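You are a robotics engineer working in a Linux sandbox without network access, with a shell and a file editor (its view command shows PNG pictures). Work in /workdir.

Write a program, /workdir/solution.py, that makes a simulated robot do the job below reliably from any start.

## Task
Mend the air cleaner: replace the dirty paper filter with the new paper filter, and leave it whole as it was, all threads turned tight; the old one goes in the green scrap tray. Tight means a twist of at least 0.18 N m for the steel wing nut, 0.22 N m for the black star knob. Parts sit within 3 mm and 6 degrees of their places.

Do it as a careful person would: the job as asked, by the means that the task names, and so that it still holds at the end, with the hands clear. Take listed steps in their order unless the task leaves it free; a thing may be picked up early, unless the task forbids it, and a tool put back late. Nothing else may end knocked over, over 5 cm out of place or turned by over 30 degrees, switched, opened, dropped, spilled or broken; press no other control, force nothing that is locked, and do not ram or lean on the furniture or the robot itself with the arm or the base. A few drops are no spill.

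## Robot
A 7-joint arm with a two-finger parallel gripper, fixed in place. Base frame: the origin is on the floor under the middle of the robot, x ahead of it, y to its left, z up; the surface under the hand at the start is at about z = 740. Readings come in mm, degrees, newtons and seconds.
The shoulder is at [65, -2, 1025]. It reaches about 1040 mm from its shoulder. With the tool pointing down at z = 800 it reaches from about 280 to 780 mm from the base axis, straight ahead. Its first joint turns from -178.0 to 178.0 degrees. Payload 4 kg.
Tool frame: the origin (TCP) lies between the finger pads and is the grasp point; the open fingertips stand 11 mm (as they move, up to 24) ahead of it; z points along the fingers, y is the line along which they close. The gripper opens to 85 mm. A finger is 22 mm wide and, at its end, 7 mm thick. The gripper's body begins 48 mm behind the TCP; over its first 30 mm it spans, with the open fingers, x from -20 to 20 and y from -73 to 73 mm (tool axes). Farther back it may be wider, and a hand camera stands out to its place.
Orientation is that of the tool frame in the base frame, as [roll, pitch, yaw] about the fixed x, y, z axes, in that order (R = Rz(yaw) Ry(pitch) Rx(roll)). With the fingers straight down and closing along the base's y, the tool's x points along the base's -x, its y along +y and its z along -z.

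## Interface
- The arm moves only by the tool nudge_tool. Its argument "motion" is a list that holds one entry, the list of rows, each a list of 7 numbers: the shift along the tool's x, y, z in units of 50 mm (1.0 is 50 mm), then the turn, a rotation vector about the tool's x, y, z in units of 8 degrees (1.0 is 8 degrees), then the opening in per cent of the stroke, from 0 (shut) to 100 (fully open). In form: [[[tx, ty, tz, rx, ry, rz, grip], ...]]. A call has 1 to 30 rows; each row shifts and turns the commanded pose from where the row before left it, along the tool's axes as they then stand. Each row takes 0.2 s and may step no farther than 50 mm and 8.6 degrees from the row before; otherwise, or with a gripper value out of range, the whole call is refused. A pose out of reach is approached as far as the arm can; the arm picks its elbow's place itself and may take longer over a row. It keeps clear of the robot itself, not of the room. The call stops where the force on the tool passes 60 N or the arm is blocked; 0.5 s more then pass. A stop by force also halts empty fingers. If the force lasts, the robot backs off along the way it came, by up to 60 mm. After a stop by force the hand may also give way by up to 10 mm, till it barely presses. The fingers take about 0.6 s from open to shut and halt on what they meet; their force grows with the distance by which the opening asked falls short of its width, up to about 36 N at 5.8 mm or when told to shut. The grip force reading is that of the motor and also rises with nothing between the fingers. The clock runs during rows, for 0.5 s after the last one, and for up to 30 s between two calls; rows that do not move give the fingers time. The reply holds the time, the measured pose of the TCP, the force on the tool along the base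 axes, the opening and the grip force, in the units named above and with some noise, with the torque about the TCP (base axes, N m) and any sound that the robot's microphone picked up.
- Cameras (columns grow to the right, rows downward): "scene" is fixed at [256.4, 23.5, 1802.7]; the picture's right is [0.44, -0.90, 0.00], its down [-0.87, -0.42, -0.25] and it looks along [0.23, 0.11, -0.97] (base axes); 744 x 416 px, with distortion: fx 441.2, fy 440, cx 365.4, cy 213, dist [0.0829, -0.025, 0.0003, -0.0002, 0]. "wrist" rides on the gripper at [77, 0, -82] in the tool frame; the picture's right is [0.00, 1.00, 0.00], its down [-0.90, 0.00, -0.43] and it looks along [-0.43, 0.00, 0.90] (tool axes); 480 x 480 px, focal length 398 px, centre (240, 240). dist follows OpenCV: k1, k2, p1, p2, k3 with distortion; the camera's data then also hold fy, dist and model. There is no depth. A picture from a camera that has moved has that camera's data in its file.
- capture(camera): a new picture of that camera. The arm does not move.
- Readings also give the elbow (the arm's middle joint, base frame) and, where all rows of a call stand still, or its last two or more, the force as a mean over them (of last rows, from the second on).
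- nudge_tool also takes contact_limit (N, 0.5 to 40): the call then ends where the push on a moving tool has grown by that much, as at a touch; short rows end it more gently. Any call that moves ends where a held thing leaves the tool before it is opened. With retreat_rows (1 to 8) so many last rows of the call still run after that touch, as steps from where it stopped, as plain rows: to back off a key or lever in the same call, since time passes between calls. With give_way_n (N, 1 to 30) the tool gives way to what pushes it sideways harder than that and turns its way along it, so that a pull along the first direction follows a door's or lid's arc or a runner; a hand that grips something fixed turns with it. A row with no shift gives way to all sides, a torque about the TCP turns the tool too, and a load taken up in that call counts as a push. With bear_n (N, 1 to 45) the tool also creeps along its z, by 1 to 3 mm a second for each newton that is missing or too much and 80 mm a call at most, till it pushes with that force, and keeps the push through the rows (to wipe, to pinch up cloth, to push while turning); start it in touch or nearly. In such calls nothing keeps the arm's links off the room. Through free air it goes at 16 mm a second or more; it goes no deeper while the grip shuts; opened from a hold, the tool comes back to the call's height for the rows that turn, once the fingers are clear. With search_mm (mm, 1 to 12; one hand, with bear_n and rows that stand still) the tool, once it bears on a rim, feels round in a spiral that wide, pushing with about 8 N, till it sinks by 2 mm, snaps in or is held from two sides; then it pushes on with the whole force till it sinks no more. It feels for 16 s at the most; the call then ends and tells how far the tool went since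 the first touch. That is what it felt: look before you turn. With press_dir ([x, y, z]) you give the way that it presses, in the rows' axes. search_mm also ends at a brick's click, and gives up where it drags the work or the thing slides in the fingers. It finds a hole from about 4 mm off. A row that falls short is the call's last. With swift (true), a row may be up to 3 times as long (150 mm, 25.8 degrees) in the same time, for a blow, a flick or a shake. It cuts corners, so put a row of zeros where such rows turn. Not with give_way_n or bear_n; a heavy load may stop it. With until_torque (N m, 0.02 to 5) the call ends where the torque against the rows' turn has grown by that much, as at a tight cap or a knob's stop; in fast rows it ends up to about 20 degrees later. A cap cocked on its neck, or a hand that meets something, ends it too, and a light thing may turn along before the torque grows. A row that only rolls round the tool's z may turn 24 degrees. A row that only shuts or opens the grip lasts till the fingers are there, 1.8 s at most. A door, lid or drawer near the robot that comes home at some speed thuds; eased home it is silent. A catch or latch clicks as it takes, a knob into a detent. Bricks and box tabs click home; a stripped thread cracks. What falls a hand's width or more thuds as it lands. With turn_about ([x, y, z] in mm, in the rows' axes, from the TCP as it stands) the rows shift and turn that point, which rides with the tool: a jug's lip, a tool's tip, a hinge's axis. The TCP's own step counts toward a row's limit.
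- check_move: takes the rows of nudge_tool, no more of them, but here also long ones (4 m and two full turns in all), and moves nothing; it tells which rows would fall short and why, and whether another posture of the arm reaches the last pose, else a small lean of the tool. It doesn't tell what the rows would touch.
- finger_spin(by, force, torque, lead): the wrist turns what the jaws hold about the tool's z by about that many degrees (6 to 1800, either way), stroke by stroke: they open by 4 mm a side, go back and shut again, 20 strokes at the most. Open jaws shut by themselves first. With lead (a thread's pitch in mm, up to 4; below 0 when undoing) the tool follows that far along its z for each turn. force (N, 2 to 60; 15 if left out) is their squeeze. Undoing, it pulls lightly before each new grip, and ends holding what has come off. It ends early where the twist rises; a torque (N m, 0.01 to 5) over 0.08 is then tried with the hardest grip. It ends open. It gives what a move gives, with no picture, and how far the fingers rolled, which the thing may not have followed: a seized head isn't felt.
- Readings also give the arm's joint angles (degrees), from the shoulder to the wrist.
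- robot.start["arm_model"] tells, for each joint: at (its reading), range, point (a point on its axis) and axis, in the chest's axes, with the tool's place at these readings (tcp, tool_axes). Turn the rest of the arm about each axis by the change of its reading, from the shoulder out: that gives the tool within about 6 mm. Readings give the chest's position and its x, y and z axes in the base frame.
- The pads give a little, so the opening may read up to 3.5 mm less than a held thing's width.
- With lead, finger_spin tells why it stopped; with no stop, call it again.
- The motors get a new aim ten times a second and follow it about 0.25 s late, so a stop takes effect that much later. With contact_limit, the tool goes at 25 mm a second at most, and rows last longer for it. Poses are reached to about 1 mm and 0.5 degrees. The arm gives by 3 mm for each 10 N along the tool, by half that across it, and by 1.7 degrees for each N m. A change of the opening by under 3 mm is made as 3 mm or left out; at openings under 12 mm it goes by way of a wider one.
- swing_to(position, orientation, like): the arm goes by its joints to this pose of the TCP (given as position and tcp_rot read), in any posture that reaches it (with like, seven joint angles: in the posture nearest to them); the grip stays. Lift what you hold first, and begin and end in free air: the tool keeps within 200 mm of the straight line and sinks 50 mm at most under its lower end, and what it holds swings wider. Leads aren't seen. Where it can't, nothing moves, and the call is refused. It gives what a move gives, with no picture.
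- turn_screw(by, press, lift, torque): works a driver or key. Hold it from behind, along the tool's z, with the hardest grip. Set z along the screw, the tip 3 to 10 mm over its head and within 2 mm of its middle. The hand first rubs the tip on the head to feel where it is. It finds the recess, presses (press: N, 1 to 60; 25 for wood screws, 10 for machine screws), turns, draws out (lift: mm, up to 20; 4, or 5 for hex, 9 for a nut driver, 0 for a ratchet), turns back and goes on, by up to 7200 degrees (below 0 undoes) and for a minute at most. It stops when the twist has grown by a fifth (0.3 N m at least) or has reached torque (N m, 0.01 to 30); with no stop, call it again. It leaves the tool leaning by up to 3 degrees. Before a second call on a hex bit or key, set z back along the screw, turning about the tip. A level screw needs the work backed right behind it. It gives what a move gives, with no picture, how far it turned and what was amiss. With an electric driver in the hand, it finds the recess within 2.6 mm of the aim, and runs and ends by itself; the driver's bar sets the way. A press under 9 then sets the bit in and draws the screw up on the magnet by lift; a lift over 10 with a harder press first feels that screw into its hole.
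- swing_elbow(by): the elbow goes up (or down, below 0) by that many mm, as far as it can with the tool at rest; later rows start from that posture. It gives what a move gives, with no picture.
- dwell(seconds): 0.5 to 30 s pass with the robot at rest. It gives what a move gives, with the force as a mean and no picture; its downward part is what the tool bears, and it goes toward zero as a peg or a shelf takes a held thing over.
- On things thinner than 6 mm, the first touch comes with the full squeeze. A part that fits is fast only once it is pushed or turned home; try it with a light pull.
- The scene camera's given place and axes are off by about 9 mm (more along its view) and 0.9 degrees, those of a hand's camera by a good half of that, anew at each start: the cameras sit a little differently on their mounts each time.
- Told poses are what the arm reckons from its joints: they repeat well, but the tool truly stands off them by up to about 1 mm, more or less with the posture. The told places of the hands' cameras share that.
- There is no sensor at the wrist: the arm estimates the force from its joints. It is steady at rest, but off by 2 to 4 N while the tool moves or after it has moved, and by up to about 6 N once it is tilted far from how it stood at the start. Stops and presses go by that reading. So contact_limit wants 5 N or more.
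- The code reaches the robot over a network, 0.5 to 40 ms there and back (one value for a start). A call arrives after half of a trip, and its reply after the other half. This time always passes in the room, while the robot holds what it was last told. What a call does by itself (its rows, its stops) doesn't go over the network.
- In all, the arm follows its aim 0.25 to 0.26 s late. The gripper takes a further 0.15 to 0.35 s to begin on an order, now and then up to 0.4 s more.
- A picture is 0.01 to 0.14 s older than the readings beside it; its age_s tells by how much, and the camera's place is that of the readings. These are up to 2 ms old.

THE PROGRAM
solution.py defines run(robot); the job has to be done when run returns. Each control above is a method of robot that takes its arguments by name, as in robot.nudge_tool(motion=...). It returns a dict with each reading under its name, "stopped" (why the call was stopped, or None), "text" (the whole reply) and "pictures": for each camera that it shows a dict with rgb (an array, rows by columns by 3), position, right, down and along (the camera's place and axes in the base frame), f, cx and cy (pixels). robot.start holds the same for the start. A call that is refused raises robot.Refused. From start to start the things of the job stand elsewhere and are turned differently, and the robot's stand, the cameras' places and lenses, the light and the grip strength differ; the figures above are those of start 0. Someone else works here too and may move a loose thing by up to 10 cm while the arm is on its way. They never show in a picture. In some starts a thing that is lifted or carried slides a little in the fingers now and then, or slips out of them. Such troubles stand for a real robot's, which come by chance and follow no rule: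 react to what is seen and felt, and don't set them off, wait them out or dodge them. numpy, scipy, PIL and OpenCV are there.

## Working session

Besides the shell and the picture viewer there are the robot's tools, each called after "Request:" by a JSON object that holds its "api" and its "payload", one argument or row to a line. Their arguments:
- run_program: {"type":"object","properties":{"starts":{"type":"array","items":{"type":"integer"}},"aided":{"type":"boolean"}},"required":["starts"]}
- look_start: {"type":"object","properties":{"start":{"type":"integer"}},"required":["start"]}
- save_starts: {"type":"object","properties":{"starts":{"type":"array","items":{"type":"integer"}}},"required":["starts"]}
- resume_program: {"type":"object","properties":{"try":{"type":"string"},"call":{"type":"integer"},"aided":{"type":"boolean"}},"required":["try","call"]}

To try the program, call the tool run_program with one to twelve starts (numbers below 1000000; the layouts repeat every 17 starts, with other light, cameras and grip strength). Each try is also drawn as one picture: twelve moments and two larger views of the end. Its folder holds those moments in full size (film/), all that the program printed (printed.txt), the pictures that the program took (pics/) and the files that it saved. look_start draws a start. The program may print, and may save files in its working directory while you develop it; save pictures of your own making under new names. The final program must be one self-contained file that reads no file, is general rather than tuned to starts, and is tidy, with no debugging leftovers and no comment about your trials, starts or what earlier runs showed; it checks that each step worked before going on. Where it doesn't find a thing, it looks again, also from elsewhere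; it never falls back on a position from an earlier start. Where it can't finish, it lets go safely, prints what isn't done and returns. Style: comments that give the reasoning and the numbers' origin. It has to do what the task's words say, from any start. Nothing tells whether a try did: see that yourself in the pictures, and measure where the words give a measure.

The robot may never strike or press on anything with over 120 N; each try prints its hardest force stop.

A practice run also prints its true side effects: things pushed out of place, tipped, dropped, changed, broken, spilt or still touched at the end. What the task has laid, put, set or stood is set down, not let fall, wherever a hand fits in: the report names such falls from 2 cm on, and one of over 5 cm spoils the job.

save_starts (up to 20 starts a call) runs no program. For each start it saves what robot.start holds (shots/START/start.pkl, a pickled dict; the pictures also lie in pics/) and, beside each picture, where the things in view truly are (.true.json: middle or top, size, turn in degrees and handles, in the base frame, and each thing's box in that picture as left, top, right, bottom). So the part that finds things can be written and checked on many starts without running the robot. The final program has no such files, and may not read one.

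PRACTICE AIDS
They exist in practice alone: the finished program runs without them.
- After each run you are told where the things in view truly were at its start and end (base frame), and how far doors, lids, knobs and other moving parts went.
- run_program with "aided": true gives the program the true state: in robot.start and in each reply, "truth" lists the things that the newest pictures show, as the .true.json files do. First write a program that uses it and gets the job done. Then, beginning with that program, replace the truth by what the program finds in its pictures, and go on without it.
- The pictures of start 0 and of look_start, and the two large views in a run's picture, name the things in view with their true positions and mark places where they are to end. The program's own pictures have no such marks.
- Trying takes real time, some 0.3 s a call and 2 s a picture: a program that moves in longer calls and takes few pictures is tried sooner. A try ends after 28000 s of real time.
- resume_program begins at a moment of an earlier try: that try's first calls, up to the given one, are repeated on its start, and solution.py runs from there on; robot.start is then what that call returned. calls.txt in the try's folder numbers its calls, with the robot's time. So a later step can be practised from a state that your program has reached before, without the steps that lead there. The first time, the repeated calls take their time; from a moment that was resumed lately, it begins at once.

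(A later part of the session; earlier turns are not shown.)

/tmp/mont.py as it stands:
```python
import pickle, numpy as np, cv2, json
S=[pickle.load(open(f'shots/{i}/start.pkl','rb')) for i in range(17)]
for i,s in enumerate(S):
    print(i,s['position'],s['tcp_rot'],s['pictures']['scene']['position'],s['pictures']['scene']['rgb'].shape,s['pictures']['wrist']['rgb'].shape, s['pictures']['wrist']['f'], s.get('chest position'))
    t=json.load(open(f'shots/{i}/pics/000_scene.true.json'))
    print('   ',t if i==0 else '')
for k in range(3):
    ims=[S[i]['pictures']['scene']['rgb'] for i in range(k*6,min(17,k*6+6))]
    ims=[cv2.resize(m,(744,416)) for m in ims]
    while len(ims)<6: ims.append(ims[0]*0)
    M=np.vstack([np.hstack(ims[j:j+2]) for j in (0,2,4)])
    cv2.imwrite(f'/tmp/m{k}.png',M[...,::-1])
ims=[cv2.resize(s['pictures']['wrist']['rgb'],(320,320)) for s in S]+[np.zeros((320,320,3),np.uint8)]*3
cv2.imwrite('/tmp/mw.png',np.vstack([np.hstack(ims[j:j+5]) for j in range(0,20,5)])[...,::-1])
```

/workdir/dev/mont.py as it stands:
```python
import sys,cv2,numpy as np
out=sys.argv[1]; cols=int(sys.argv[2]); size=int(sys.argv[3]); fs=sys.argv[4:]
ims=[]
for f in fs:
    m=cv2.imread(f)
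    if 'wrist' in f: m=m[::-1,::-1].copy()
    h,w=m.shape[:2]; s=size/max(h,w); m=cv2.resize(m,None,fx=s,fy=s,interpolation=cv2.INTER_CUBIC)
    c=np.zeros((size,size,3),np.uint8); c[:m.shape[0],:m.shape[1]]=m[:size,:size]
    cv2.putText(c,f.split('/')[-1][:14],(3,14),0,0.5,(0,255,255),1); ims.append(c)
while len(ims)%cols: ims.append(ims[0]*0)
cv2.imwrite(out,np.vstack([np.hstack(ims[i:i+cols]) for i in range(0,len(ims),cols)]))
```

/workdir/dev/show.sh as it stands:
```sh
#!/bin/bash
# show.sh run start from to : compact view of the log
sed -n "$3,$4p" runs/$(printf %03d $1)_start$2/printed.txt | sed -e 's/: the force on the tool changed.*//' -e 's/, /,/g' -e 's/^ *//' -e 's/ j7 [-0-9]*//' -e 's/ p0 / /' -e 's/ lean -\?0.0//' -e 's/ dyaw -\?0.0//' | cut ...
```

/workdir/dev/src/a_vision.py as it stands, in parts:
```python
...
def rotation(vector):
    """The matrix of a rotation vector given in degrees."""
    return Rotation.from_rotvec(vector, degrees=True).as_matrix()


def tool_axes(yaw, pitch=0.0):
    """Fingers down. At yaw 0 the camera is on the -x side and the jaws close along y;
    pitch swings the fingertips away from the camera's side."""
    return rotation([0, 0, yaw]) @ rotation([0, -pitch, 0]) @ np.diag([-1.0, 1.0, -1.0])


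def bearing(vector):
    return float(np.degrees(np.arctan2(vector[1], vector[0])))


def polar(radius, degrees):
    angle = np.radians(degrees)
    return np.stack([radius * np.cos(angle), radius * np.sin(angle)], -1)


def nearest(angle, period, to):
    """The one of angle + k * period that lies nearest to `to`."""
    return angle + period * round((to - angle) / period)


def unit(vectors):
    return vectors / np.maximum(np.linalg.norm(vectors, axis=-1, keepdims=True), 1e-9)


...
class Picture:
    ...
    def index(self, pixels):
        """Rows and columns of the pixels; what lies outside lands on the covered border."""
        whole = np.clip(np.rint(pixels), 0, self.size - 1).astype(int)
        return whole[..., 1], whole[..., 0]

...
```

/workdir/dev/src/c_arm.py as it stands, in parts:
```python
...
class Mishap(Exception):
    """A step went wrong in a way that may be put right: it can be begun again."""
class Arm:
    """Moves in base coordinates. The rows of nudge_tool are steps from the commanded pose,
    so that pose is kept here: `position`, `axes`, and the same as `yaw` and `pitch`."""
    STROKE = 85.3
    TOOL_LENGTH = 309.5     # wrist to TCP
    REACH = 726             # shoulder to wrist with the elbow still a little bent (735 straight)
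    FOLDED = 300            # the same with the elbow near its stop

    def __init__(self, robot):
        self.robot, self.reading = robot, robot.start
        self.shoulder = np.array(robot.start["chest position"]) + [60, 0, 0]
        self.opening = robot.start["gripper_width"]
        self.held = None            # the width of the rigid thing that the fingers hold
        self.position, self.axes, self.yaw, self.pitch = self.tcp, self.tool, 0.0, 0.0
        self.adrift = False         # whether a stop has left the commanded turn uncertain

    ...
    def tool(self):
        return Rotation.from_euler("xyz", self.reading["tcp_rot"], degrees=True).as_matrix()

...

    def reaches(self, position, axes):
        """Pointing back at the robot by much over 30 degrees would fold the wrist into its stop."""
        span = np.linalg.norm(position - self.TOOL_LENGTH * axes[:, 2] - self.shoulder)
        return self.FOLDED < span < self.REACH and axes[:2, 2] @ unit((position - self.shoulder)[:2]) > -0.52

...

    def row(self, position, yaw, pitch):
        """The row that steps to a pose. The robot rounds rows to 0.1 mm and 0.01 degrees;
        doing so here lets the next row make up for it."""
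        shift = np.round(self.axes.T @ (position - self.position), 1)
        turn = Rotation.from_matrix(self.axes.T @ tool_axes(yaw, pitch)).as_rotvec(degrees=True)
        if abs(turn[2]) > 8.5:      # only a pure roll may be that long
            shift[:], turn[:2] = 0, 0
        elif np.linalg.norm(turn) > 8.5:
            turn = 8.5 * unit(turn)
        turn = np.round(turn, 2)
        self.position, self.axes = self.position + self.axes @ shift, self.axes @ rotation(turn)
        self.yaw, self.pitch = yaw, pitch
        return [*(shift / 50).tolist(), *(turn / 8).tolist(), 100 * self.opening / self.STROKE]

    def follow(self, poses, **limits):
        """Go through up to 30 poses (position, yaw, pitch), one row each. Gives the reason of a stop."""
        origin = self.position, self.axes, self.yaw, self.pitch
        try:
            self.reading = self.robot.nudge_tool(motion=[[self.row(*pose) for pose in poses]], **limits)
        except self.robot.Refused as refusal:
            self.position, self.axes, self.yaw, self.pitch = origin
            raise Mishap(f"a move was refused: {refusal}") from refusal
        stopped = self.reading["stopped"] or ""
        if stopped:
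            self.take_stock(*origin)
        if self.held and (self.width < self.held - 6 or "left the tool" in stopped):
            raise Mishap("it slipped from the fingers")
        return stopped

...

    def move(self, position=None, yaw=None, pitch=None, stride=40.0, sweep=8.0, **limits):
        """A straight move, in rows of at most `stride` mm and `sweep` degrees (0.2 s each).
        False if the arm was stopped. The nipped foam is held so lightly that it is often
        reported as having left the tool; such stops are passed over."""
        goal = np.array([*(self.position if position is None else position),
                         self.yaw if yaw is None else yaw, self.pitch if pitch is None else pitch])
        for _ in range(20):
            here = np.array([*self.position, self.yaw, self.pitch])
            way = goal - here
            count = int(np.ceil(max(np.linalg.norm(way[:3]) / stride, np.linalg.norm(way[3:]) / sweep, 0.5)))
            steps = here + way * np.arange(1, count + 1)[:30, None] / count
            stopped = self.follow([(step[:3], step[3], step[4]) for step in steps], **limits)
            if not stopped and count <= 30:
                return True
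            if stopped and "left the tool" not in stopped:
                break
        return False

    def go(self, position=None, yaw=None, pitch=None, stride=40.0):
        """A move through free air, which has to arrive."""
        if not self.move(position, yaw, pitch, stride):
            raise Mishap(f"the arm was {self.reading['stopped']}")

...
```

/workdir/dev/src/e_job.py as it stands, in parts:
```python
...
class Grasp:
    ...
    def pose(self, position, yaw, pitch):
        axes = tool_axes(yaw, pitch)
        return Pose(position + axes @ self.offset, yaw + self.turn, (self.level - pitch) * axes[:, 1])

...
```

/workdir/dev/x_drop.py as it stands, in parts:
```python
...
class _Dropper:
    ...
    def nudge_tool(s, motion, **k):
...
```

```bash
cd /workdir; dev/show.sh 21 5 515 570; echo; dev/show.sh 21 8 930 1010 | grep -v "^\. .* n[0-9]* $" 
```

```text
. [550.2,-45.1,973.8] y-320.3 e [0.2,0.4,-0.1] -0.1 F [1.4,0.5,0.3] Tz -0.08 w 85.2 0.1  n12 
#62 triangulate DIRTY at [550.0,-45.5,740.3] -> [535.0,-60.9,769.8] mid [543.3,-34.4,765.9] lean 98 way 73 S 0.77 22s T [543.0,-36.0] z722.0 y-3.0 t98
> right dirty filter  t=645
. [549.9,-45.5,974.3] y-320.3 e [-0.1,-0.0,0.4] 0.1 F [1.3,0.2,0.1] Tz -0.08 w 85.2 0.0  n1 
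. [554.7,0.7,973.7] y-287.5 p-65 e [0.2,-0.6,-0.2] -0.0 F [1.6,2.4,2.2] Tz -0.07 w 85.2 0.1  n10 
. [554.0,2.0,888.9] y-287.5 p-65 e [-0.5,0.8,-0.0] -0.0 F [1.2,2.3,3.5] Tz -0.05 w 85.2 0.1  n30 co=6.0 STOP in row 19
. [554.0,1.9,888.9] y-287.5 p-65 e [-0.5,0.7,-0.0] 0.1 F [0.6,4.3,4.7] Tz 0.06 w 85.2 0.0  n18 co=6.0 STOP in row 2
To scrap the dirty filter went wrong: something was in the hand's way.
> recover dirty filter t=670
> unload t=670
. [554.0,1.9,889.0] y-287.5 p-65 e [-0.5,0.7,0.1] -0.0 F [0.5,4.8,4.9] Tz 0.06 w 85.2 0.1  n1 
. [553.9,1.9,889.0] y-287.5 p-65 e [-0.6,0.7,0.1] -0.0 F [0.6,5.0,4.8] Tz 0.05 w 85.2 0.0  n1 
. [553.9,1.7,889.7] y-287.5 p-65 e [-0.6,0.5,-0.0] 0.1 F [0.5,3.0,3.7] Tz -0.1 w 85.2 0.0  n27 co=6.0 STOP in row 2
. [554.0,1.7,889.7] y-287.5 p-65 e [-0.5,0.5,-0.0] 0.1 F [0.6,3.1,3.3] Tz -0.11 w 85.2 0.1  n1 
> hunt dirty filter  t=673
. [555.1,1.2,961.1] y-287.5 p-65 e [0.5,-0.1,0.2] -0.1 F [0.6,0.5,2.6] Tz 0.04 w 85.2 0.0  n3 
. [498.7,1.4,1141.0] y-179.8 p-25 e [0.1,-0.3,0.6] 0.0 F [0.0,0.3,0.1] Tz -0.15 w 85.2 0.0  n15 
#66 strays [[750.0,-65.0],[543.0,-42.0],[760.0,-20.0],[790.0,30.0],[780.0,60.0]]
. [543.3,-41.5,975.0] y-185.0 e [-0.1,0.8,1.1] -0.2 F [0.1,0.4,0.5] Tz -0.25 w 85.2 0.0  n5 
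. [543.0,-41.9,975.2] y-50.0 e [-0.4,0.4,1.3] 0.1 F [0.3,-0.6,-0.9] Tz -0.15 w 85.2 0.1  n17 
. [543.8,-41.5,975.3] y-140.0 e [0.4,0.8,1.4] 0.2 F [0.1,0.6,0.7] Tz -0.1 w 85.2 0.1  n12 
. [543.5,-41.6,975.0] y-230.0 e [0.1,0.7,1.1] 0.1 F [0.2,1.0,0.8] Tz -0.16 w 85.2 0.1  n12 
. [543.6,-41.5,974.9] y-320.0 e [0.2,0.8,1.0] 0.1 F [0.8,0.1,-0.5] Tz -0.21 w 85.2 0.0  n12 
#67 triangulate DIRTY at [543.3,-42.2,740.3] -> [535.0,-60.9,769.4] mid [543.3,-34.5,765.5] lean 98 way 73 S 0.77 15s T [543.0,-36.0] z722.0 y-3.0 t98
> right dirty filter  t=695
. [543.6,-41.6,975.1] y-320.0 e [0.2,0.7,1.2] 0.3 F [0.8,0.1,-0.5] Tz -0.21 w 85.2 0.0  n1 
. [554.2,0.9,974.6] y-287.5 p-65 e [-0.3,-0.3,0.7] 0.1 F [2.4,1.9,2.5] Tz -0.17 w 85.2 0.0  n10 
. [554.1,2.0,888.9] y-287.5 p-65 e [-0.4,0.8,0.0] 0.2 F [0.6,2.9,4.6] Tz -0.01 w 85.2 0.1  n30 co=6.0 STOP in row 20
. [553.9,1.9,889.0] y-287.5 p-65 e [-0.6,0.7,0.0] 0.2 F [0.9,4.4,5.4] Tz -0.11 w 85.2 0.1  n18 co=6.0 STOP in row 2
To scrap the dirty filter went wrong: something was in the hand's way.
> recover dirty filter t=719
> unload t=719
. [554.0,1.9,889.2] y-287.5 p-65 e [-0.5,0.7,0.2] 0.3 F [-0.5,5.1,5.2] Tz -0.04 w 85.2 0.4  n1 
. [554.0,1.9,889.2] y-287.5 p-65 e [-0.5,0.7,0.2] 0.3 F [-0.6,5.1,5.3] Tz -0.03 w 85.2 0.0  n1 
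. [554.8,1.0,995.3] y-287.5 p-65 e [0.3,-0.2,0.0] 0.1 F [2.0,2.7,1.3] Tz -0.25 w 85.2 0.0  n27 co=6.0 
. [554.8,1.0,995.0] y-287.5 p-65 e [0.3,-0.2,-0.3] 0.1 F [2.0,2.7,1.3] Tz -0.24 w 85.2 0.0  n1 
> hunt dirty filter  t=727
. [498.2,1.8,1140.8] y-179.8 p-25 e [-0.3,0.1,0.5] -0.0 F [0.1,0.1,-0.7] Tz -0.25 w 85.2 0.2  n15 
#71 strays [[750.0,-65.0],[545.0,-45.0],[760.0,-15.0],[790.0,30.0],[780.0,60.0],[790.0,110.0]]
. [545.5,-45.0,973.5] y-185.3 e [0.5,-0.0,-0.4] -0.1 F [0.7,-0.2,-0.2] Tz -0.24 w 85.2 0.0  n5 
. [545.4,-45.1,973.5] y-50.3 e [0.4,-0.1,-0.4] 0.3 F [1.2,0.1,1.6] Tz -0.06 w 85.2 0.0  n17 
. [545.2,-44.4,974.5] y-140.3 e [0.2,0.6,0.6] -0.3 F [1.1,-0.8,0.4] Tz -0.17 w 85.2 0.2  n12 
. [544.8,-45.1,974.3] y-230.3 e [-0.2,-0.1,0.4] -0.0 F [0.1,-0.1,1.2] Tz -0.15 w 85.2 0.0  n12 
. [544.8,-44.7,974.4] y-320.3 e [-0.2,0.3,0.5] -0.0 F [0.4,-0.5,0.6] Tz -0.07 w 85.2 0.0  n12 
#72 triangulate DIRTY at [545.0,-45.0,740.3] -> [534.7,-60.6,768.5] mid [543.0,-34.2,764.6] lean 98 way 72 S 0.77 14s T [543.0,-36.0] z722.0 y-3.0 t98
> right dirty filter  t=746
. [544.7,-44.8,974.3] y-320.3 e [-0.3,0.2,0.4] 0.2 F [0.4,-0.5,0.4] Tz -0.08 w 85.2 0.1  n1 
. [550.9,-14.1,973.9] y-287.6 p-65 e [-3.5,-15.6,0.0] -10.0 F [1.9,1.7,1.9] Tz -0.13 w 85.2 0.0  n10 
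. [562.6,10.0,895.1] y-287.6 p-65 e [8.2,8.6,68.1] -10.1 F [1.7,0.9,3.6] Tz -0.07 w 85.2 0.1  n30 co=6.0 
. [566.8,17.3,873.2] y-287.6 p-65 e [12.4,15.9,70.6] -10.1 F [1.3,0.4,5.6] Tz -0.18 w 85.2 0.1  n5 co=6.0 
. [567.4,18.0,872.3] y-287.6 p-65 e [13.1,16.6,0.0] -9.9 F [1.3,-0.3,3.0] Tz -0.15 w 85.2 0.1  n18 co=6.0 STOP in row 3
. [550.2,33.4,874.8] y-287.6 p-65 e [-4.1,32.0,2.5] -8.7 F [-30.2,15.2,11.7] Tz 0.54 w 21.2 24.1  n1 
> park t=776
. [538.8,-36.5,1027.7] y-287.6 p-65 e [-15.5,-37.9,-10.7] -10.1 F [0.6,1.4,0.1] Tz -0.05 w 0.0 27.0 H[-182.2,-4.2,189.2] t98 y-3.0 n7 
To scrap the dirty filter went wrong: it slipped from the fingers.
> recover dirty filter t=778

#138 held [-1.78,0.32,29.78] H[-1.4,-0.6,17.3] t0 y-95.0
DROP star knob [584.6,227.2,959.6] [([704.0,371.0,750.0],740.0,180)]
. [584.6,227.2,959.6] y-130.8 e [0.0,0.0,0.0] 0.0 F [-0.4,0.0,-1.0] Tz 0.11 w 0.0 24.4 H[186.9,-3.6,209.6] t180 y10.0 n18 STOP in row 1: the held thing left the tool; the commanded pose is 
To fit the star knob went wrong: it slipped from the fingers.
> recover star knob t=1248
> unload t=1248
. [584.1,227.1,995.3] y-130.8 e [-0.5,-0.1,0.9] 0.0 F [-0.5,0.3,-2.1] Tz 0.09 w 84.3 0.1  n9 co=6.0 
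> hunt star knob  t=1253
swung [19.0,38.8,-9.0,60.7,5.7,80.9,22.3] 1253.6 [-0.5,-0.2,0.4] None
#139 strays [[790.0,5.0],[774.0,50.0],[928.0,84.0],[730.0,177.0],[872.0,125.0],[765.0,165.0],[840.0,250.0],[703.0,370.0]]
#140 triangulate KNOB at [730.0,176.7,739.4] -> [749.4,159.7,755.5] mid [740.2,156.4,757.5] lean 79 way -161 S 0.69 9s T [704.0,371.0] z740.0 y10.0 t180
> right star knob  t=1271
. [730.1,152.2,810.5] y-160.5 p-30 e [-0.2,-0.7,-0.5] -0.0 F [-2.3,0.7,-0.5] Tz -0.06 w 84.3 0.1  n30 co=6.0 
. [729.9,152.7,805.5] y-160.5 p-30 e [-0.4,-0.2,-0.5] -0.0 F [-2.0,1.4,-1.3] Tz -0.08 w 84.3 0.1  n1 co=6.0 
. [729.9,152.8,778.2] y-160.5 p-30 e [-0.4,-0.1,0.0] -0.3 F [-2.7,-0.3,-1.8] Tz -0.06 w 84.8 0.6  n18 co=6.0 STOP in row 18
. [730.7,152.1,777.2] y-160.5 p-30 e [0.4,-0.8,-0.0] -0.5 F [-2.4,0.3,-2.7] Tz -0.15 w 84.3 0.1  n4 co=6.0 STOP in row 4
To fit the star knob went wrong: the star knob could not be gripped where it lies.
> recover star knob t=1302
> unload t=1302
. [730.2,153.0,896.3] y-160.5 p-30 e [-0.1,0.1,0.6] -0.0 F [-1.6,0.0,-3.6] Tz -0.16 w 46.1 0.1  n30 co=6.0 
. [730.1,152.8,994.3] y-160.5 p-30 e [-0.2,-0.1,-0.1] -0.0 F [-3.1,0.5,-2.2] Tz -0.1 w 46.1 0.1  n25 co=6.0 
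> hunt star knob  t=1316
#144 strays [[830.0,-110.0],[820.0,-80.0],[817.0,-40.0],[800.0,-20.0],[790.0,10.0],[780.0,40.0],[770.0,70.0],[760.0,100.0],[872.0,125.0],[740.0,160.0],[770.0,160.0],[840.0,250.0],[710.0,260.0],[698.0,
#145 triangulate KNOB at [740.0,160.0,739.4] -> [759.4,172.3,757.5] mid [750.1,169.0,758.9] lean 82 way -160 S 0.70 7s T [704.0,371.0] z740.0 y10.0 t180
> right star knob  t=1332
. [739.0,164.8,811.3] y-160.5 p-35 e [-0.2,-0.3,-0.3] -0.2 F [-2.5,0.7,-2.8] Tz -0.15 w 84.8 0.0  n30 co=6.0 
. [738.8,164.5,806.2] y-160.5 p-35 e [-0.4,-0.6,-0.5] -0.2 F [-3.2,1.6,-1.3] Tz -0.2 w 84.8 0.1  n1 co=6.0 
. [739.4,164.9,775.7] y-160.5 p-35 e [0.2,-0.2,-0.0] -0.4 F [-2.6,-0.2,-1.0] Tz -0.02 w 85.2 0.5  n18 co=6.0 STOP in row 18
. [739.9,163.9,774.5] y-160.5 p-35 e [0.7,-1.2,2.8] -0.1 F [-5.2,-0.8,3.3] Tz -0.08 w 85.7 2.3  n3 co=6.0 
To fit the star knob went wrong: the star knob could not be gripped where it lies.
> recover star knob t=1362
> unload t=1362
. [739.1,164.7,890.9] y-160.5 p-35 e [-0.1,-0.4,-0.0] 0.2 F [-2.8,0.1,-1.9] Tz -0.06 w 45.6 0.0  n30 co=6.0 
. [739.3,164.8,994.8] y-160.5 p-35 e [0.1,-0.3,0.4] 0.2 F [-2.2,0.6,-3.7] Tz -0.17 w 45.6 0.1  n26 co=6.0 
> hunt star knob  t=1377
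#149 strays [[820.0,-40.0],[874.0,124.0],[763.0,163.0],[840.0,250.0],[698.0,368.0]]
#150 triangulate KNOB at [763.3,163.3,739.4] -> [771.4,188.5,758.0] mid [762.2,184.8,759.1] lean 84 way -158 S 0.64 8s T [704.0,371.0] z740.0 y10.0 t180
> right star knob  t=1393
. [736.3,195.1,901.1] y-158.3 p-40 e [-14.1,14.9,90.2] -123.1 F [-1.3,0.5,-0.3] Tz 0.13 w 84.8 0.1  n30 co=6.0 
. [736.4,197.4,896.7] y-158.3 p-40 e [-14.1,17.2,90.8] -123.1 F [-1.0,0.3,-0.2] Tz -0.01 w 84.8 0.1  n2 co=6.0 
```

```bash
cd /workdir; python dev/mont.py /tmp/m1.png 3 480 runs/021_start8/pics/*139*wrist.png runs/021_start8/pics/*140*wrist.png runs/021_start8/pics/*142*wrist.png runs/021_start12/pics/*022*wrist.png runs/021_start12/pics/*023*wrist.png runs/021_start5/pics/*066*wrist.png 2>&1 | tail -3; ls runs/021_start8/pics | head -4; cat dev/pic.sh
```

```text
    if 'wrist' in f: m=m[::-1,::-1].copy()
                       ~^^^^^^^^^^^
TypeError: 'NoneType' object is not subscriptable
000_scene.json
000_scene.png
000_wrist.json
000_wrist.png
#!/bin/bash
# pic.sh run start n : file name of logged picture #n
ls runs/$(printf %03d $1)_start$2/pics/*wrist.png | sort -V | sed -n "$(($3+2))p"
```

```bash
cd /workdir; python dev/mont.py /tmp/m1.png 3 480 $(dev/pic.sh 21 8 139) $(dev/pic.sh 21 8 140) $(dev/pic.sh 21 8 142) $(dev/pic.sh 21 12 22) $(dev/pic.sh 21 12 23) $(dev/pic.sh 21 5 66) 2>&1 | tail -3
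```

```text
(no output)
```

View /tmp/m1.png

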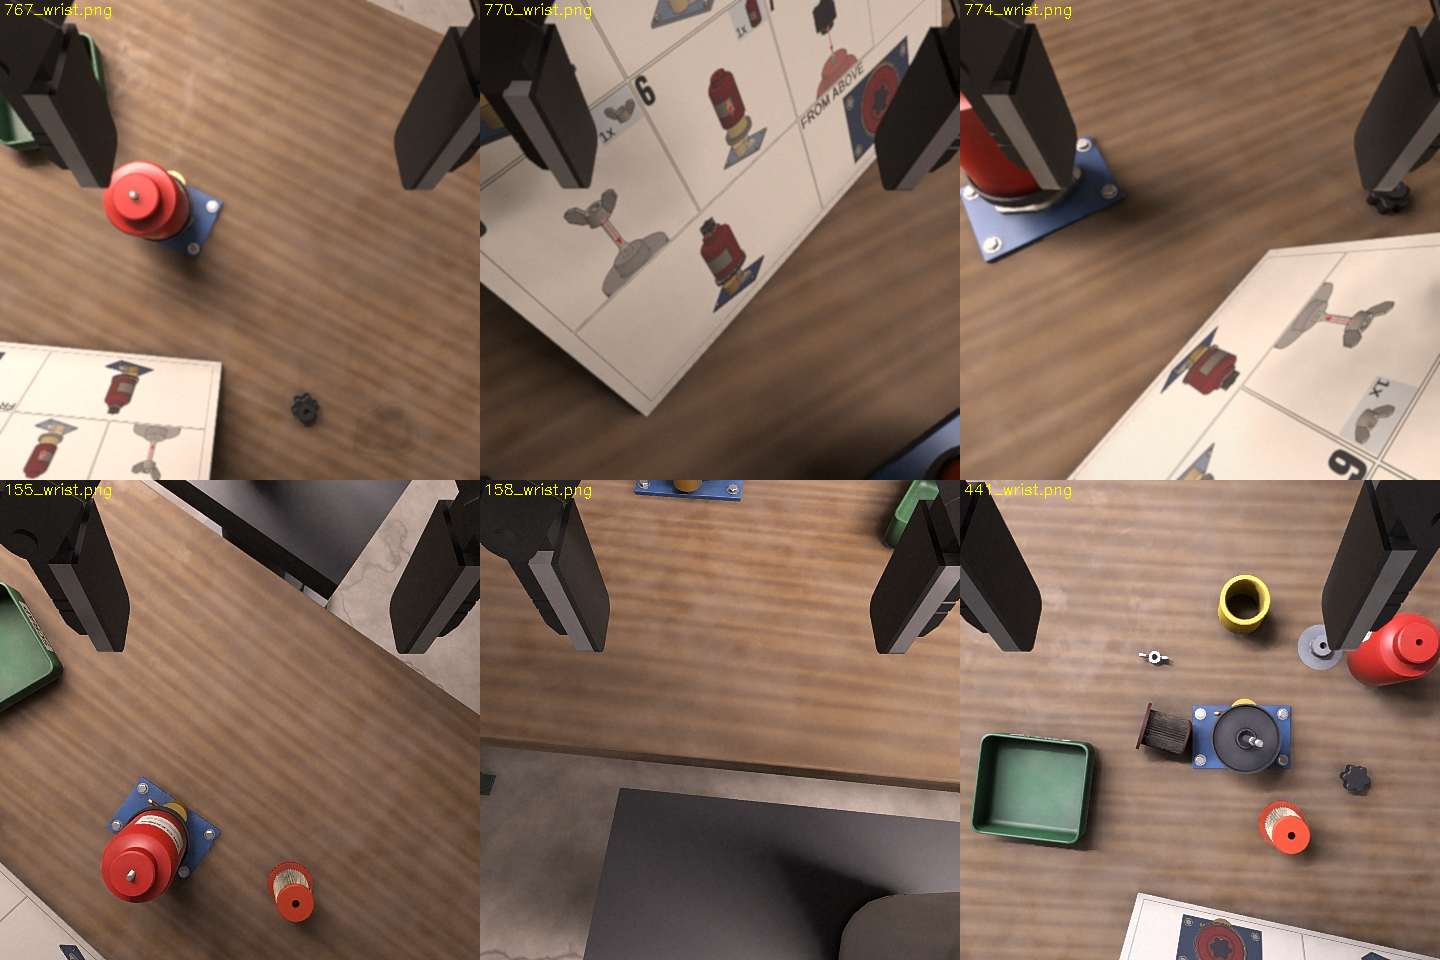

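```bash
cd /workdir; cat > solution.py <<'EOF'
import numpy as np
def run(robot):
    def show(tag, r, text=False):
        print(tag, r.get('position'), r.get('tcp_rot'), r.get('joint angles'), r.get('elbow'), r.get('clock'), r.get('stopped'))
        if text: print('   TEXT', r['text'][:900].replace('\n', ' | ')); print('   KEYS', list(r))
    r = robot.swing_to(position=[500, 100, 1000], orientation=[180, 0, 13], like=[13, 15, 0, 80, 0, 85, 0]); show('swing', r)
    for i in range(3):
        r = robot.nudge_tool(motion=[[[0, 0, 0, 0, 0, 1, 100]] * 16]); r = robot.nudge_tool(motion=[[[0, 0, 0, 0, 0, -2, 100]] * 8]); show('roll', r)
    r = robot.swing_elbow(by=200); show('elbow', r, True)
    r = robot.swing_elbow(by=200); show('elbow', r, True)
    r = robot.swing_elbow(by=-100); show('elbow', r, True)
    r = robot.swing_elbow(by=300); show('elbow', r, True)
    rows = [[1, 0, 0, 0, 0, 0, 100]] * 8
    r = robot.check_move(motion=[rows]); show('check', r, True)
    r = robot.nudge_tool(motion=[rows]); show('far', r, True)
    r = robot.nudge_tool(motion=[[[0] * 6 + [100]]]); show('null', r, True)
    r = robot.nudge_tool(motion=[[[-1, 0, 0, 0, 0, 0, 100]] * 4]); show('back', r, True)
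    r = robot.check_move(motion=[[[-1, 0, 0, 0, 0, 0, 100]]]); show('check', r, True)
    r = robot.nudge_tool(motion=[[[0, 0, 0, 0, 0, 2, 100]] * 20]); show('j7', r, True)
    r = robot.nudge_tool(motion=[[[0, 0, 0, 0, 0, -2, 100]] * 2]); show('j7 back', r, True)
EOF
```

```text
(no output)
```

Request:
{"api": "run_program", "payload": {
  "starts": [0],
  "aided": true
}}

```text
start 0: the program ran to its end; ended at 45 s after 18 calls; force stops 0; side effects: none; picture: runs/022_start0/film.png
truly, at the start (base frame, mm): new paper filter middle [392.0, 158.0, 768.0], turned 170.0 degrees; red filter cover middle [550.0, 210.0, 842.0], turned -90.0 degrees; black star knob middle [550.0, 210.0, 904.0], turned -90.0 degrees; scrap top [435.0, -13.0, 744.0], turned -80.0 degrees
truly, at the end (base frame, mm): new paper filter middle [392.0, 158.0, 768.0], turned 170.0 degrees; red filter cover middle [550.0, 210.0, 842.0], turned -90.0 degrees; black star knob middle [550.0, 210.0, 904.0], turned -90.0 degrees; scrap top [435.0, -13.0, 744.0], turned -80.0 degrees; green scrap tray middle [435.0, -13.0, 757.0], turned -80.0 degrees; air cleaner leaflet middle [857.0, 192.0, 873.0], turned -89.0 degrees
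gles: [6.5, 25.6, -9.3, 82.5, 4.0, 72.2, -3.3] | elbow: [239.9, 15.1, 1405.0] | joints allow a turn about the tool's z of: [230.0, -230.0] | chest position: [0.0, 0.1, 1024.8] | chest axes: [[1.0, 0.0, 0.0], [0.0, 1.0, 0.0], [0.0, 0.0, 1.0]]
   KEYS ['stopped', 'text', 'clock', 'position', 'tcp_rot', 'contact_force', 'wrist_torque', 'gripper_width', 'gripper_force', 'joint angles', 'elbow', "joints allow a turn about the tool's z of", 'chest position', 'chest axes', 'truth', 'pictures']
check None None None None None None
   TEXT every row is in reach
   KEYS ['stopped', 'text', 'every row is in reach', 'truth', 'pictures']
j7 [525.0, 105.0, 999.0] [180.0, 0.2, 140.7] [51.1, 69.4, 117.7, 84.8, -69.5, 117.6, -175.4] [320.1, 299.0, 1168.1] 43.9 None
   TEXT clock: 43.9 | position: [525.0, 105.0, 999.0] | tcp_rot: [180.0, 0.2, 140.7] | contact_force: [-0.4, 1.5, 0.6] | wrist_torque: [-0.29, 0.07, -0.08] | gripper_width: 85.3 | gripper_force: 0.1 | joint angles: [51.1, 69.4, 117.7, 84.8, -69.5, 117.6, -175.4] | elbow: [320.1, 299.0, 1168.1] | out of reach, approached as far as the arm can: row 15 (row 15: joint 6, 7 at its end (1 is at the shoulder); short by 1.0 mm and 8.0 degrees) | joints allow a turn about the tool's z of: [0.0, -360.0] | chest position: [0.0, 0.1, 1024.8] | chest axes: [[1.0, 0.0, 0.0], [0.0, 1.0, 0.0], [0.0, 0.0, 1.0]]
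   KEYS ['stopped', 'text', 'clock', 'position', 'tcp_rot', 'contact_force', 'wrist_torque', 'gripper_width', 'gripper_force', 'joint angles', 'elbow', 'out of reach, approached as far as the arm can', "joints allow a turn about the tool's z of", 'chest position', 'chest axes', 'truth', 'pictures']
j7 back [525.3, 105.3, 999.1] [179.9, 0.1, 172.9] [55.2, 56.7, 100.5, 84.8, -57.1, 101.5, -151.0] [272.8, 283.9, 1251.2] 45.0 None
   TEXT clock: 45.0 | position: [525.3, 105.3, 999.1] | tcp_rot: [179.9, 0.1, 172.9] | contact_force: [-0.4, 1.6, -0.2] | wrist_torque: [-0.07, -0.22, 0.03] | gripper_width: 85.3 | gripper_force: 0.0 | joint angles: [55.2, 56.7, 100.5, 84.8, -57.1, 101.5, -151.0] | elbow: [272.8, 283.9, 1251.2] | joints allow a turn about the tool's z of: [30.0, -360.0] | chest position: [0.0, 0.1, 1024.8] | chest axes: [[1.0, 0.0, 0.0], [0.0, 1.0, 0.0], [0.0, 0.0, 1.0]]
   KEYS ['stopped', 'text', 'clock', 'position', 'tcp_rot', 'contact_force', 'wrist_torque', 'gripper_width', 'gripper_force', 'joint angles', 'elbow', "joints allow a turn about the tool's z of", 'chest position', 'chest axes', 'truth', 'pictures']
```

```bash
cd /workdir; grep -v KEYS runs/022_start0/printed.txt | sed -e 's/| contact_force.*elbow: \[[^]]*\]//' -e 's/| chest position.*//' | cut -c1-420
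```

```text
swing [499.7, 99.6, 999.8] [180.0, 0.2, 13.0] [3.9, 22.5, -12.7, 87.6, 5.1, 70.6, -4.4] [219.9, 5.0, 1414.1] 6.7 None
roll [500.1, 99.2, 999.8] [-179.9, -0.1, 13.0] [-27.2, 38.7, -70.5, 86.7, 36.7, 80.5, -32.4] [285.0, -127.1, 1357.2] 12.8 None
roll [500.0, 100.1, 999.8] [-179.9, 0.0, 13.1] [-27.4, 39.8, -72.3, 86.6, 38.0, 81.5, -33.5] [290.0, -131.1, 1352.1] 19.0 None
roll [500.4, 99.5, 1000.0] [-179.8, 0.1, 13.1] [-27.9, 41.0, -74.2, 86.4, 39.3, 82.4, -34.6] [294.9, -136.1, 1346.8] 25.2 None
elbow [499.6, 99.9, 1000.0] [-179.8, 0.1, 12.9] [-1.2, 23.3, -20.1, 87.5, 8.1, 70.8, -7.2] [224.2, -9.1, 1412.2] 27.7 None
   TEXT clock: 27.7 | position: [499.6, 99.9, 1000.0] | tcp_rot: [-179.8, 0.1, 12.9]  | out of reach, approached as far as the arm can: row 1 
elbow [499.7, 100.0, 1000.0] [-179.8, 0.1, 12.9] [-1.3, 23.3, -20.2, 87.5, 8.1, 70.8, -7.2] [224.2, -9.1, 1412.2] 28.5 None
   TEXT clock: 28.5 | position: [499.7, 100.0, 1000.0] | tcp_rot: [-179.8, 0.1, 12.9]  | out of reach, approached as far as the arm can: row 1 
elbow [499.8, 100.0, 1000.0] [-179.8, 0.1, 12.9] [-29.3, 46.9, -83.7, 86.5, 46.4, 87.7, -41.0] [319.0, -158.0, 1317.0] 31.3 None
   TEXT clock: 31.3 | position: [499.8, 100.0, 1000.0] | tcp_rot: [-179.8, 0.1, 12.9]  
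elbow [499.6, 100.2, 1000.0] [-179.8, 0.1, 12.9] [-1.9, 23.4, -21.2, 87.5, 8.5, 70.8, -7.6] [224.0, -10.9, 1412.0] 34.1 None
   TEXT clock: 34.1 | position: [499.6, 100.2, 1000.0] | tcp_rot: [-179.8, 0.1, 12.9]  | out of reach, approached as far as the arm can: row 1 
check None None None None None None
   TEXT would fall short: row 5, 6, 7, 8 (row 5: joint 4 at its end (1 is at the shoulder); short by 23.0 mm and 0.0 degrees; no clear posture reaches the last pose from here)
far [721.1, 151.1, 999.5] [-179.8, 0.0, 12.9] [12.6, 67.0, -9.9, 1.1, 9.6, 111.9, 0.0] [439.0, 78.8, 1190.0] 36.7 None
   TEXT clock: 36.7 | position: [721.1, 151.1, 999.5] | tcp_rot: [-179.8, 0.0, 12.9]  | out of reach, approached as far as the arm can: row 5 (row 5: joint 4 at its end (1 is at the shoulder); short by 23.0 mm and 0.0 degrees) | joints allow a turn about the tool's z of: [170.0, -170.0] 
null [721.0, 151.1, 999.8] [-179.8, 0.0, 12.9] [12.6, 66.9, -9.9, 1.2, 9.6, 111.9, 0.0] [438.9, 78.9, 1190.8] 37.4 None
   TEXT clock: 37.4 | position: [721.0, 151.1, 999.8] | tcp_rot: [-179.8, 0.0, 12.9]  | joints allow a turn about the tool's z of: [170.0, -170.0] 
back [525.5, 106.0, 1000.1] [-179.8, 0.0, 12.8] [6.5, 25.6, -9.3, 82.5, 4.0, 72.2, -3.3] [239.9, 15.1, 1405.0] 40.0 None
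   TEXT clock: 40.0 | position: [525.5, 106.0, 1000.1] | tcp_rot: [-179.8, 0.0, 12.8]  | joints allow a turn about the tool's z of: [230.0, -230.0] 
check None None None None None None
   TEXT every row is in reach
j7 [525.0, 105.0, 999.0] [180.0, 0.2, 140.7] [51.1, 69.4, 117.7, 84.8, -69.5, 117.6, -175.4] [320.1, 299.0, 1168.1] 43.9 None
   TEXT clock: 43.9 | position: [525.0, 105.0, 999.0] | tcp_rot: [180.0, 0.2, 140.7]  | out of reach, approached as far as the arm can: row 15 (row 15: joint 6, 7 at its end (1 is at the shoulder); short by 1.0 mm and 8.0 degrees) | joints allow a turn about the tool's z of: [0.0, -360.0] 
j7 back [525.3, 105.3, 999.1] [179.9, 0.1, 172.9] [55.2, 56.7, 100.5, 84.8, -57.1, 101.5, -151.0] [272.8, 283.9, 1251.2] 45.0 None
   TEXT clock: 45.0 | position: [525.3, 105.3, 999.1] | tcp_rot: [179.9, 0.1, 172.9]  | joints allow a turn about the tool's z of: [30.0, -360.0] 
```

```bash
cd /workdir; python - <<'EOF'
import re
p='dev/src/c_arm.py'; s=open(p).read()
old=s[s.index("    def reaches(self"):s.index("    def row(self")]
new='''    def posture(self, position, axes):
        """The joint angles for a pose, with the elbow up and the wrist not turned over."""
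        span = position - self.TOOL_LENGTH * axes[:, 2] - self.shoulder
        upper, fore = self.LINKS
        elbow = np.degrees(np.arccos(np.clip((span @ span - upper ** 2 - fore ** 2) / (2 * upper * fore), -1, 1)))
        lean = bearing((span[2], np.hypot(*span[:2]))) - bearing([upper, 0] + polar(fore, elbow))
        forearm = rotation([0, 0, bearing(span)]) @ rotation([0, lean + elbow, 0])
        twist, bend, roll = Rotation.from_matrix(forearm.T @ axes).as_euler("ZYZ", degrees=True)
        return np.array([bearing(span), lean, 0, elbow, -twist, bend, nearest(180 - roll, 360, 0)])

    def reaches(self, position, axes):
        """Whether the joints stay well inside their ranges, and the wrist stays bent:
        on passing through straight it would turn over."""
        elbow, twist, bend, roll = self.posture(position, axes)[3:]
        return 18 < elbow < 138 and abs(twist) < 110 and 12 < bend < 110 and abs(roll) < 145

    def within_reach(self, position, yaw, pitch):
        """The position, drawn in toward the shoulder as far as need be."""
        span = position - self.TOOL_LENGTH * tool_axes(yaw, pitch)[:, 2] - self.shoulder
        return position - unit(span) * max(np.linalg.norm(span) - self.REACH, 0)

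    def swing(self, position, yaw, pitch):
        """Go to a pose by the joints, ending in the plain posture. The tool may sag by 50 mm on the way."""
        axes = tool_axes(yaw, pitch)
        angles = Rotation.from_matrix(axes).as_euler("xyz", degrees=True)
        try:
            self.reading = self.robot.swing_to(position=position.tolist(), orientation=angles.tolist(),
                                               like=self.posture(position, axes).tolist())
        except self.robot.Refused as refusal:
            raise Mishap(f"a swing was refused: {refusal}") from refusal
        self.position, self.axes, self.yaw, self.pitch, self.adrift = position, axes, yaw, pitch, False
        if self.hindrance():
            self.resume_at_tool(yaw)
            raise Mishap(f"a swing did not arrive: {self.hindrance()}")
        self.check_hold()

    def settle(self):
        """Each roll takes the elbow a little to the side, and in the end a joint would reach its
        stop. And a degree of error in the commanded turn would send a long move 5 mm astray.
        So raise the elbow again, and make the pose exact by a swing to where the tool already is."""
        if abs(self.reading["joint angles"][2]) > 35:
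            self.reading, self.adrift = self.robot.swing_elbow(by=400), True
        if self.adrift and self.reaches(self.position, self.axes):
            self.swing(self.position, self.yaw, self.pitch)

'''
s=s.replace(old,new)
s=s.replace('''    TOOL_LENGTH = 309.5     # wrist to TCP
    REACH = 726             # shoulder to wrist with the elbow still a little bent (735 straight)
    FOLDED = 300            # the same with the elbow near its stop
''','''    LINKS = (420.8, 314.4)  # shoulder to elbow and elbow to wrist, from the arm's model
    TOOL_LENGTH = 309.5     # wrist to TCP
    REACH = 725             # shoulder to wrist with the elbow still a little bent
''')
old=s[s.index("        stopped = self.reading[\"stopped\"] or \"\""):s.index("    def move(self")]
new='''        if self.hindrance():
            self.take_stock(*origin)
        self.check_hold()
        return self.hindrance()

    def hindrance(self):
        """Why the last move did not arrive; empty if it did. Falling short is not told as a stop."""
        return self.reading["stopped"] or ("out of reach" if "out of reach" in self.reading["text"] else "")

    def check_hold(self):
        if self.held and (self.width < self.held - 6 or "left the tool" in self.hindrance()):
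            raise Mishap("it slipped from the fingers")

    def take_stock(self, position, axes, yaw, pitch):
        """After a stop the commanded pose lies on the rows' line, as far as the tool got,
        or, as the reply tells, at the measured pose. The arguments are where the rows began."""
        line = unit(self.position - position)
        on_line = "row's line" in self.hindrance()
        if not on_line or not np.allclose(axes, self.axes, atol=2e-3):
            self.resume_at_tool((yaw + self.yaw) / 2, abs(pitch - self.pitch) < 0.01 and "reach" not in self.hindrance())
        if on_line:
            self.position = position + line * ((self.tcp - position) @ line)

    def resume_at_tool(self, rough_yaw, same_pitch=False):
        self.position, self.axes, self.adrift = self.tcp, self.tool, True
        self.yaw = nearest(self.true_yaw, 360, rough_yaw)
        if not same_pitch:
            self.pitch = float(np.degrees(np.arcsin(-self.tool[2, 0])))

'''
s=s.replace(old,new)
s=s.replace('''raise Mishap(f"the arm was {self.reading['stopped']}")''','''raise Mishap(f"a move did not arrive: {self.hindrance()}")''')
open(p,'w').write(s)
EOF
grep -n "unfold\|\.swing\|FOLDED" dev/src/*.py; cat dev/build.sh; cat dev/logs.py
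```

```text
dev/src/c_arm.py:79:            self.reading = self.robot.swing_to(position=position.tolist(), orientation=angles.tolist(),
dev/src/c_arm.py:94:            self.reading, self.adrift = self.robot.swing_elbow(by=400), True
dev/src/c_arm.py:96:            self.swing(self.position, self.yaw, self.pitch)
dev/src/e_job.py:107:        arm.unfold(np.array([*0.8 * self.LOOKOUTS[0], bench.height + 400]))
#!/bin/bash
cd /workdir
cat dev/src/[a-e]_*.py > dev/final.py
if [ "$1" = final ]; then cp dev/final.py solution.py; else cat dev/final.py dev/src/z_dev.py > solution.py; fi
python -c "import ast;ast.parse(open('solution.py').read())" && wc -l dev/final.py
import pickle,glob,re,sys,numpy as np,cv2
from PIL import Image
sys.path.insert(0,'/workdir/dev')
import final as F
class Run:
    def __init__(s,run,start):
        s.dir=f'/workdir/runs/{run:03d}_start{start}'; s.L=pickle.load(open(s.dir+'/log.pkl','rb'))
        s.files=sorted(glob.glob(s.dir+'/pics/*wrist.png'),key=lambda f:int(re.search(r'(\d+)_wrist',f)[1]))[1:]
        s.cam=F.Camera(); s.cam.mount=s.L['mount']; s.cam.wood=s.L['wood']; s.cam.margin=1.0; s.n=len(s.L['pics']); s.stud=s.L['stud']
    def pic(s,n):
        r=dict(s.L['pics'][n]); r['pictures']={'wrist':{**r['cam'],'rgb':np.array(Image.open(s.files[n]).convert('RGB'))}}
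        p=F.Picture(r,s.cam); p.truth=r.get('truth') or []; p.raw=r; return p
    def truth(s,n,name): return next((t for t in s.L['pics'][n].get('truth') or [] if name in t['name'] and 'centre' in t),None)
```

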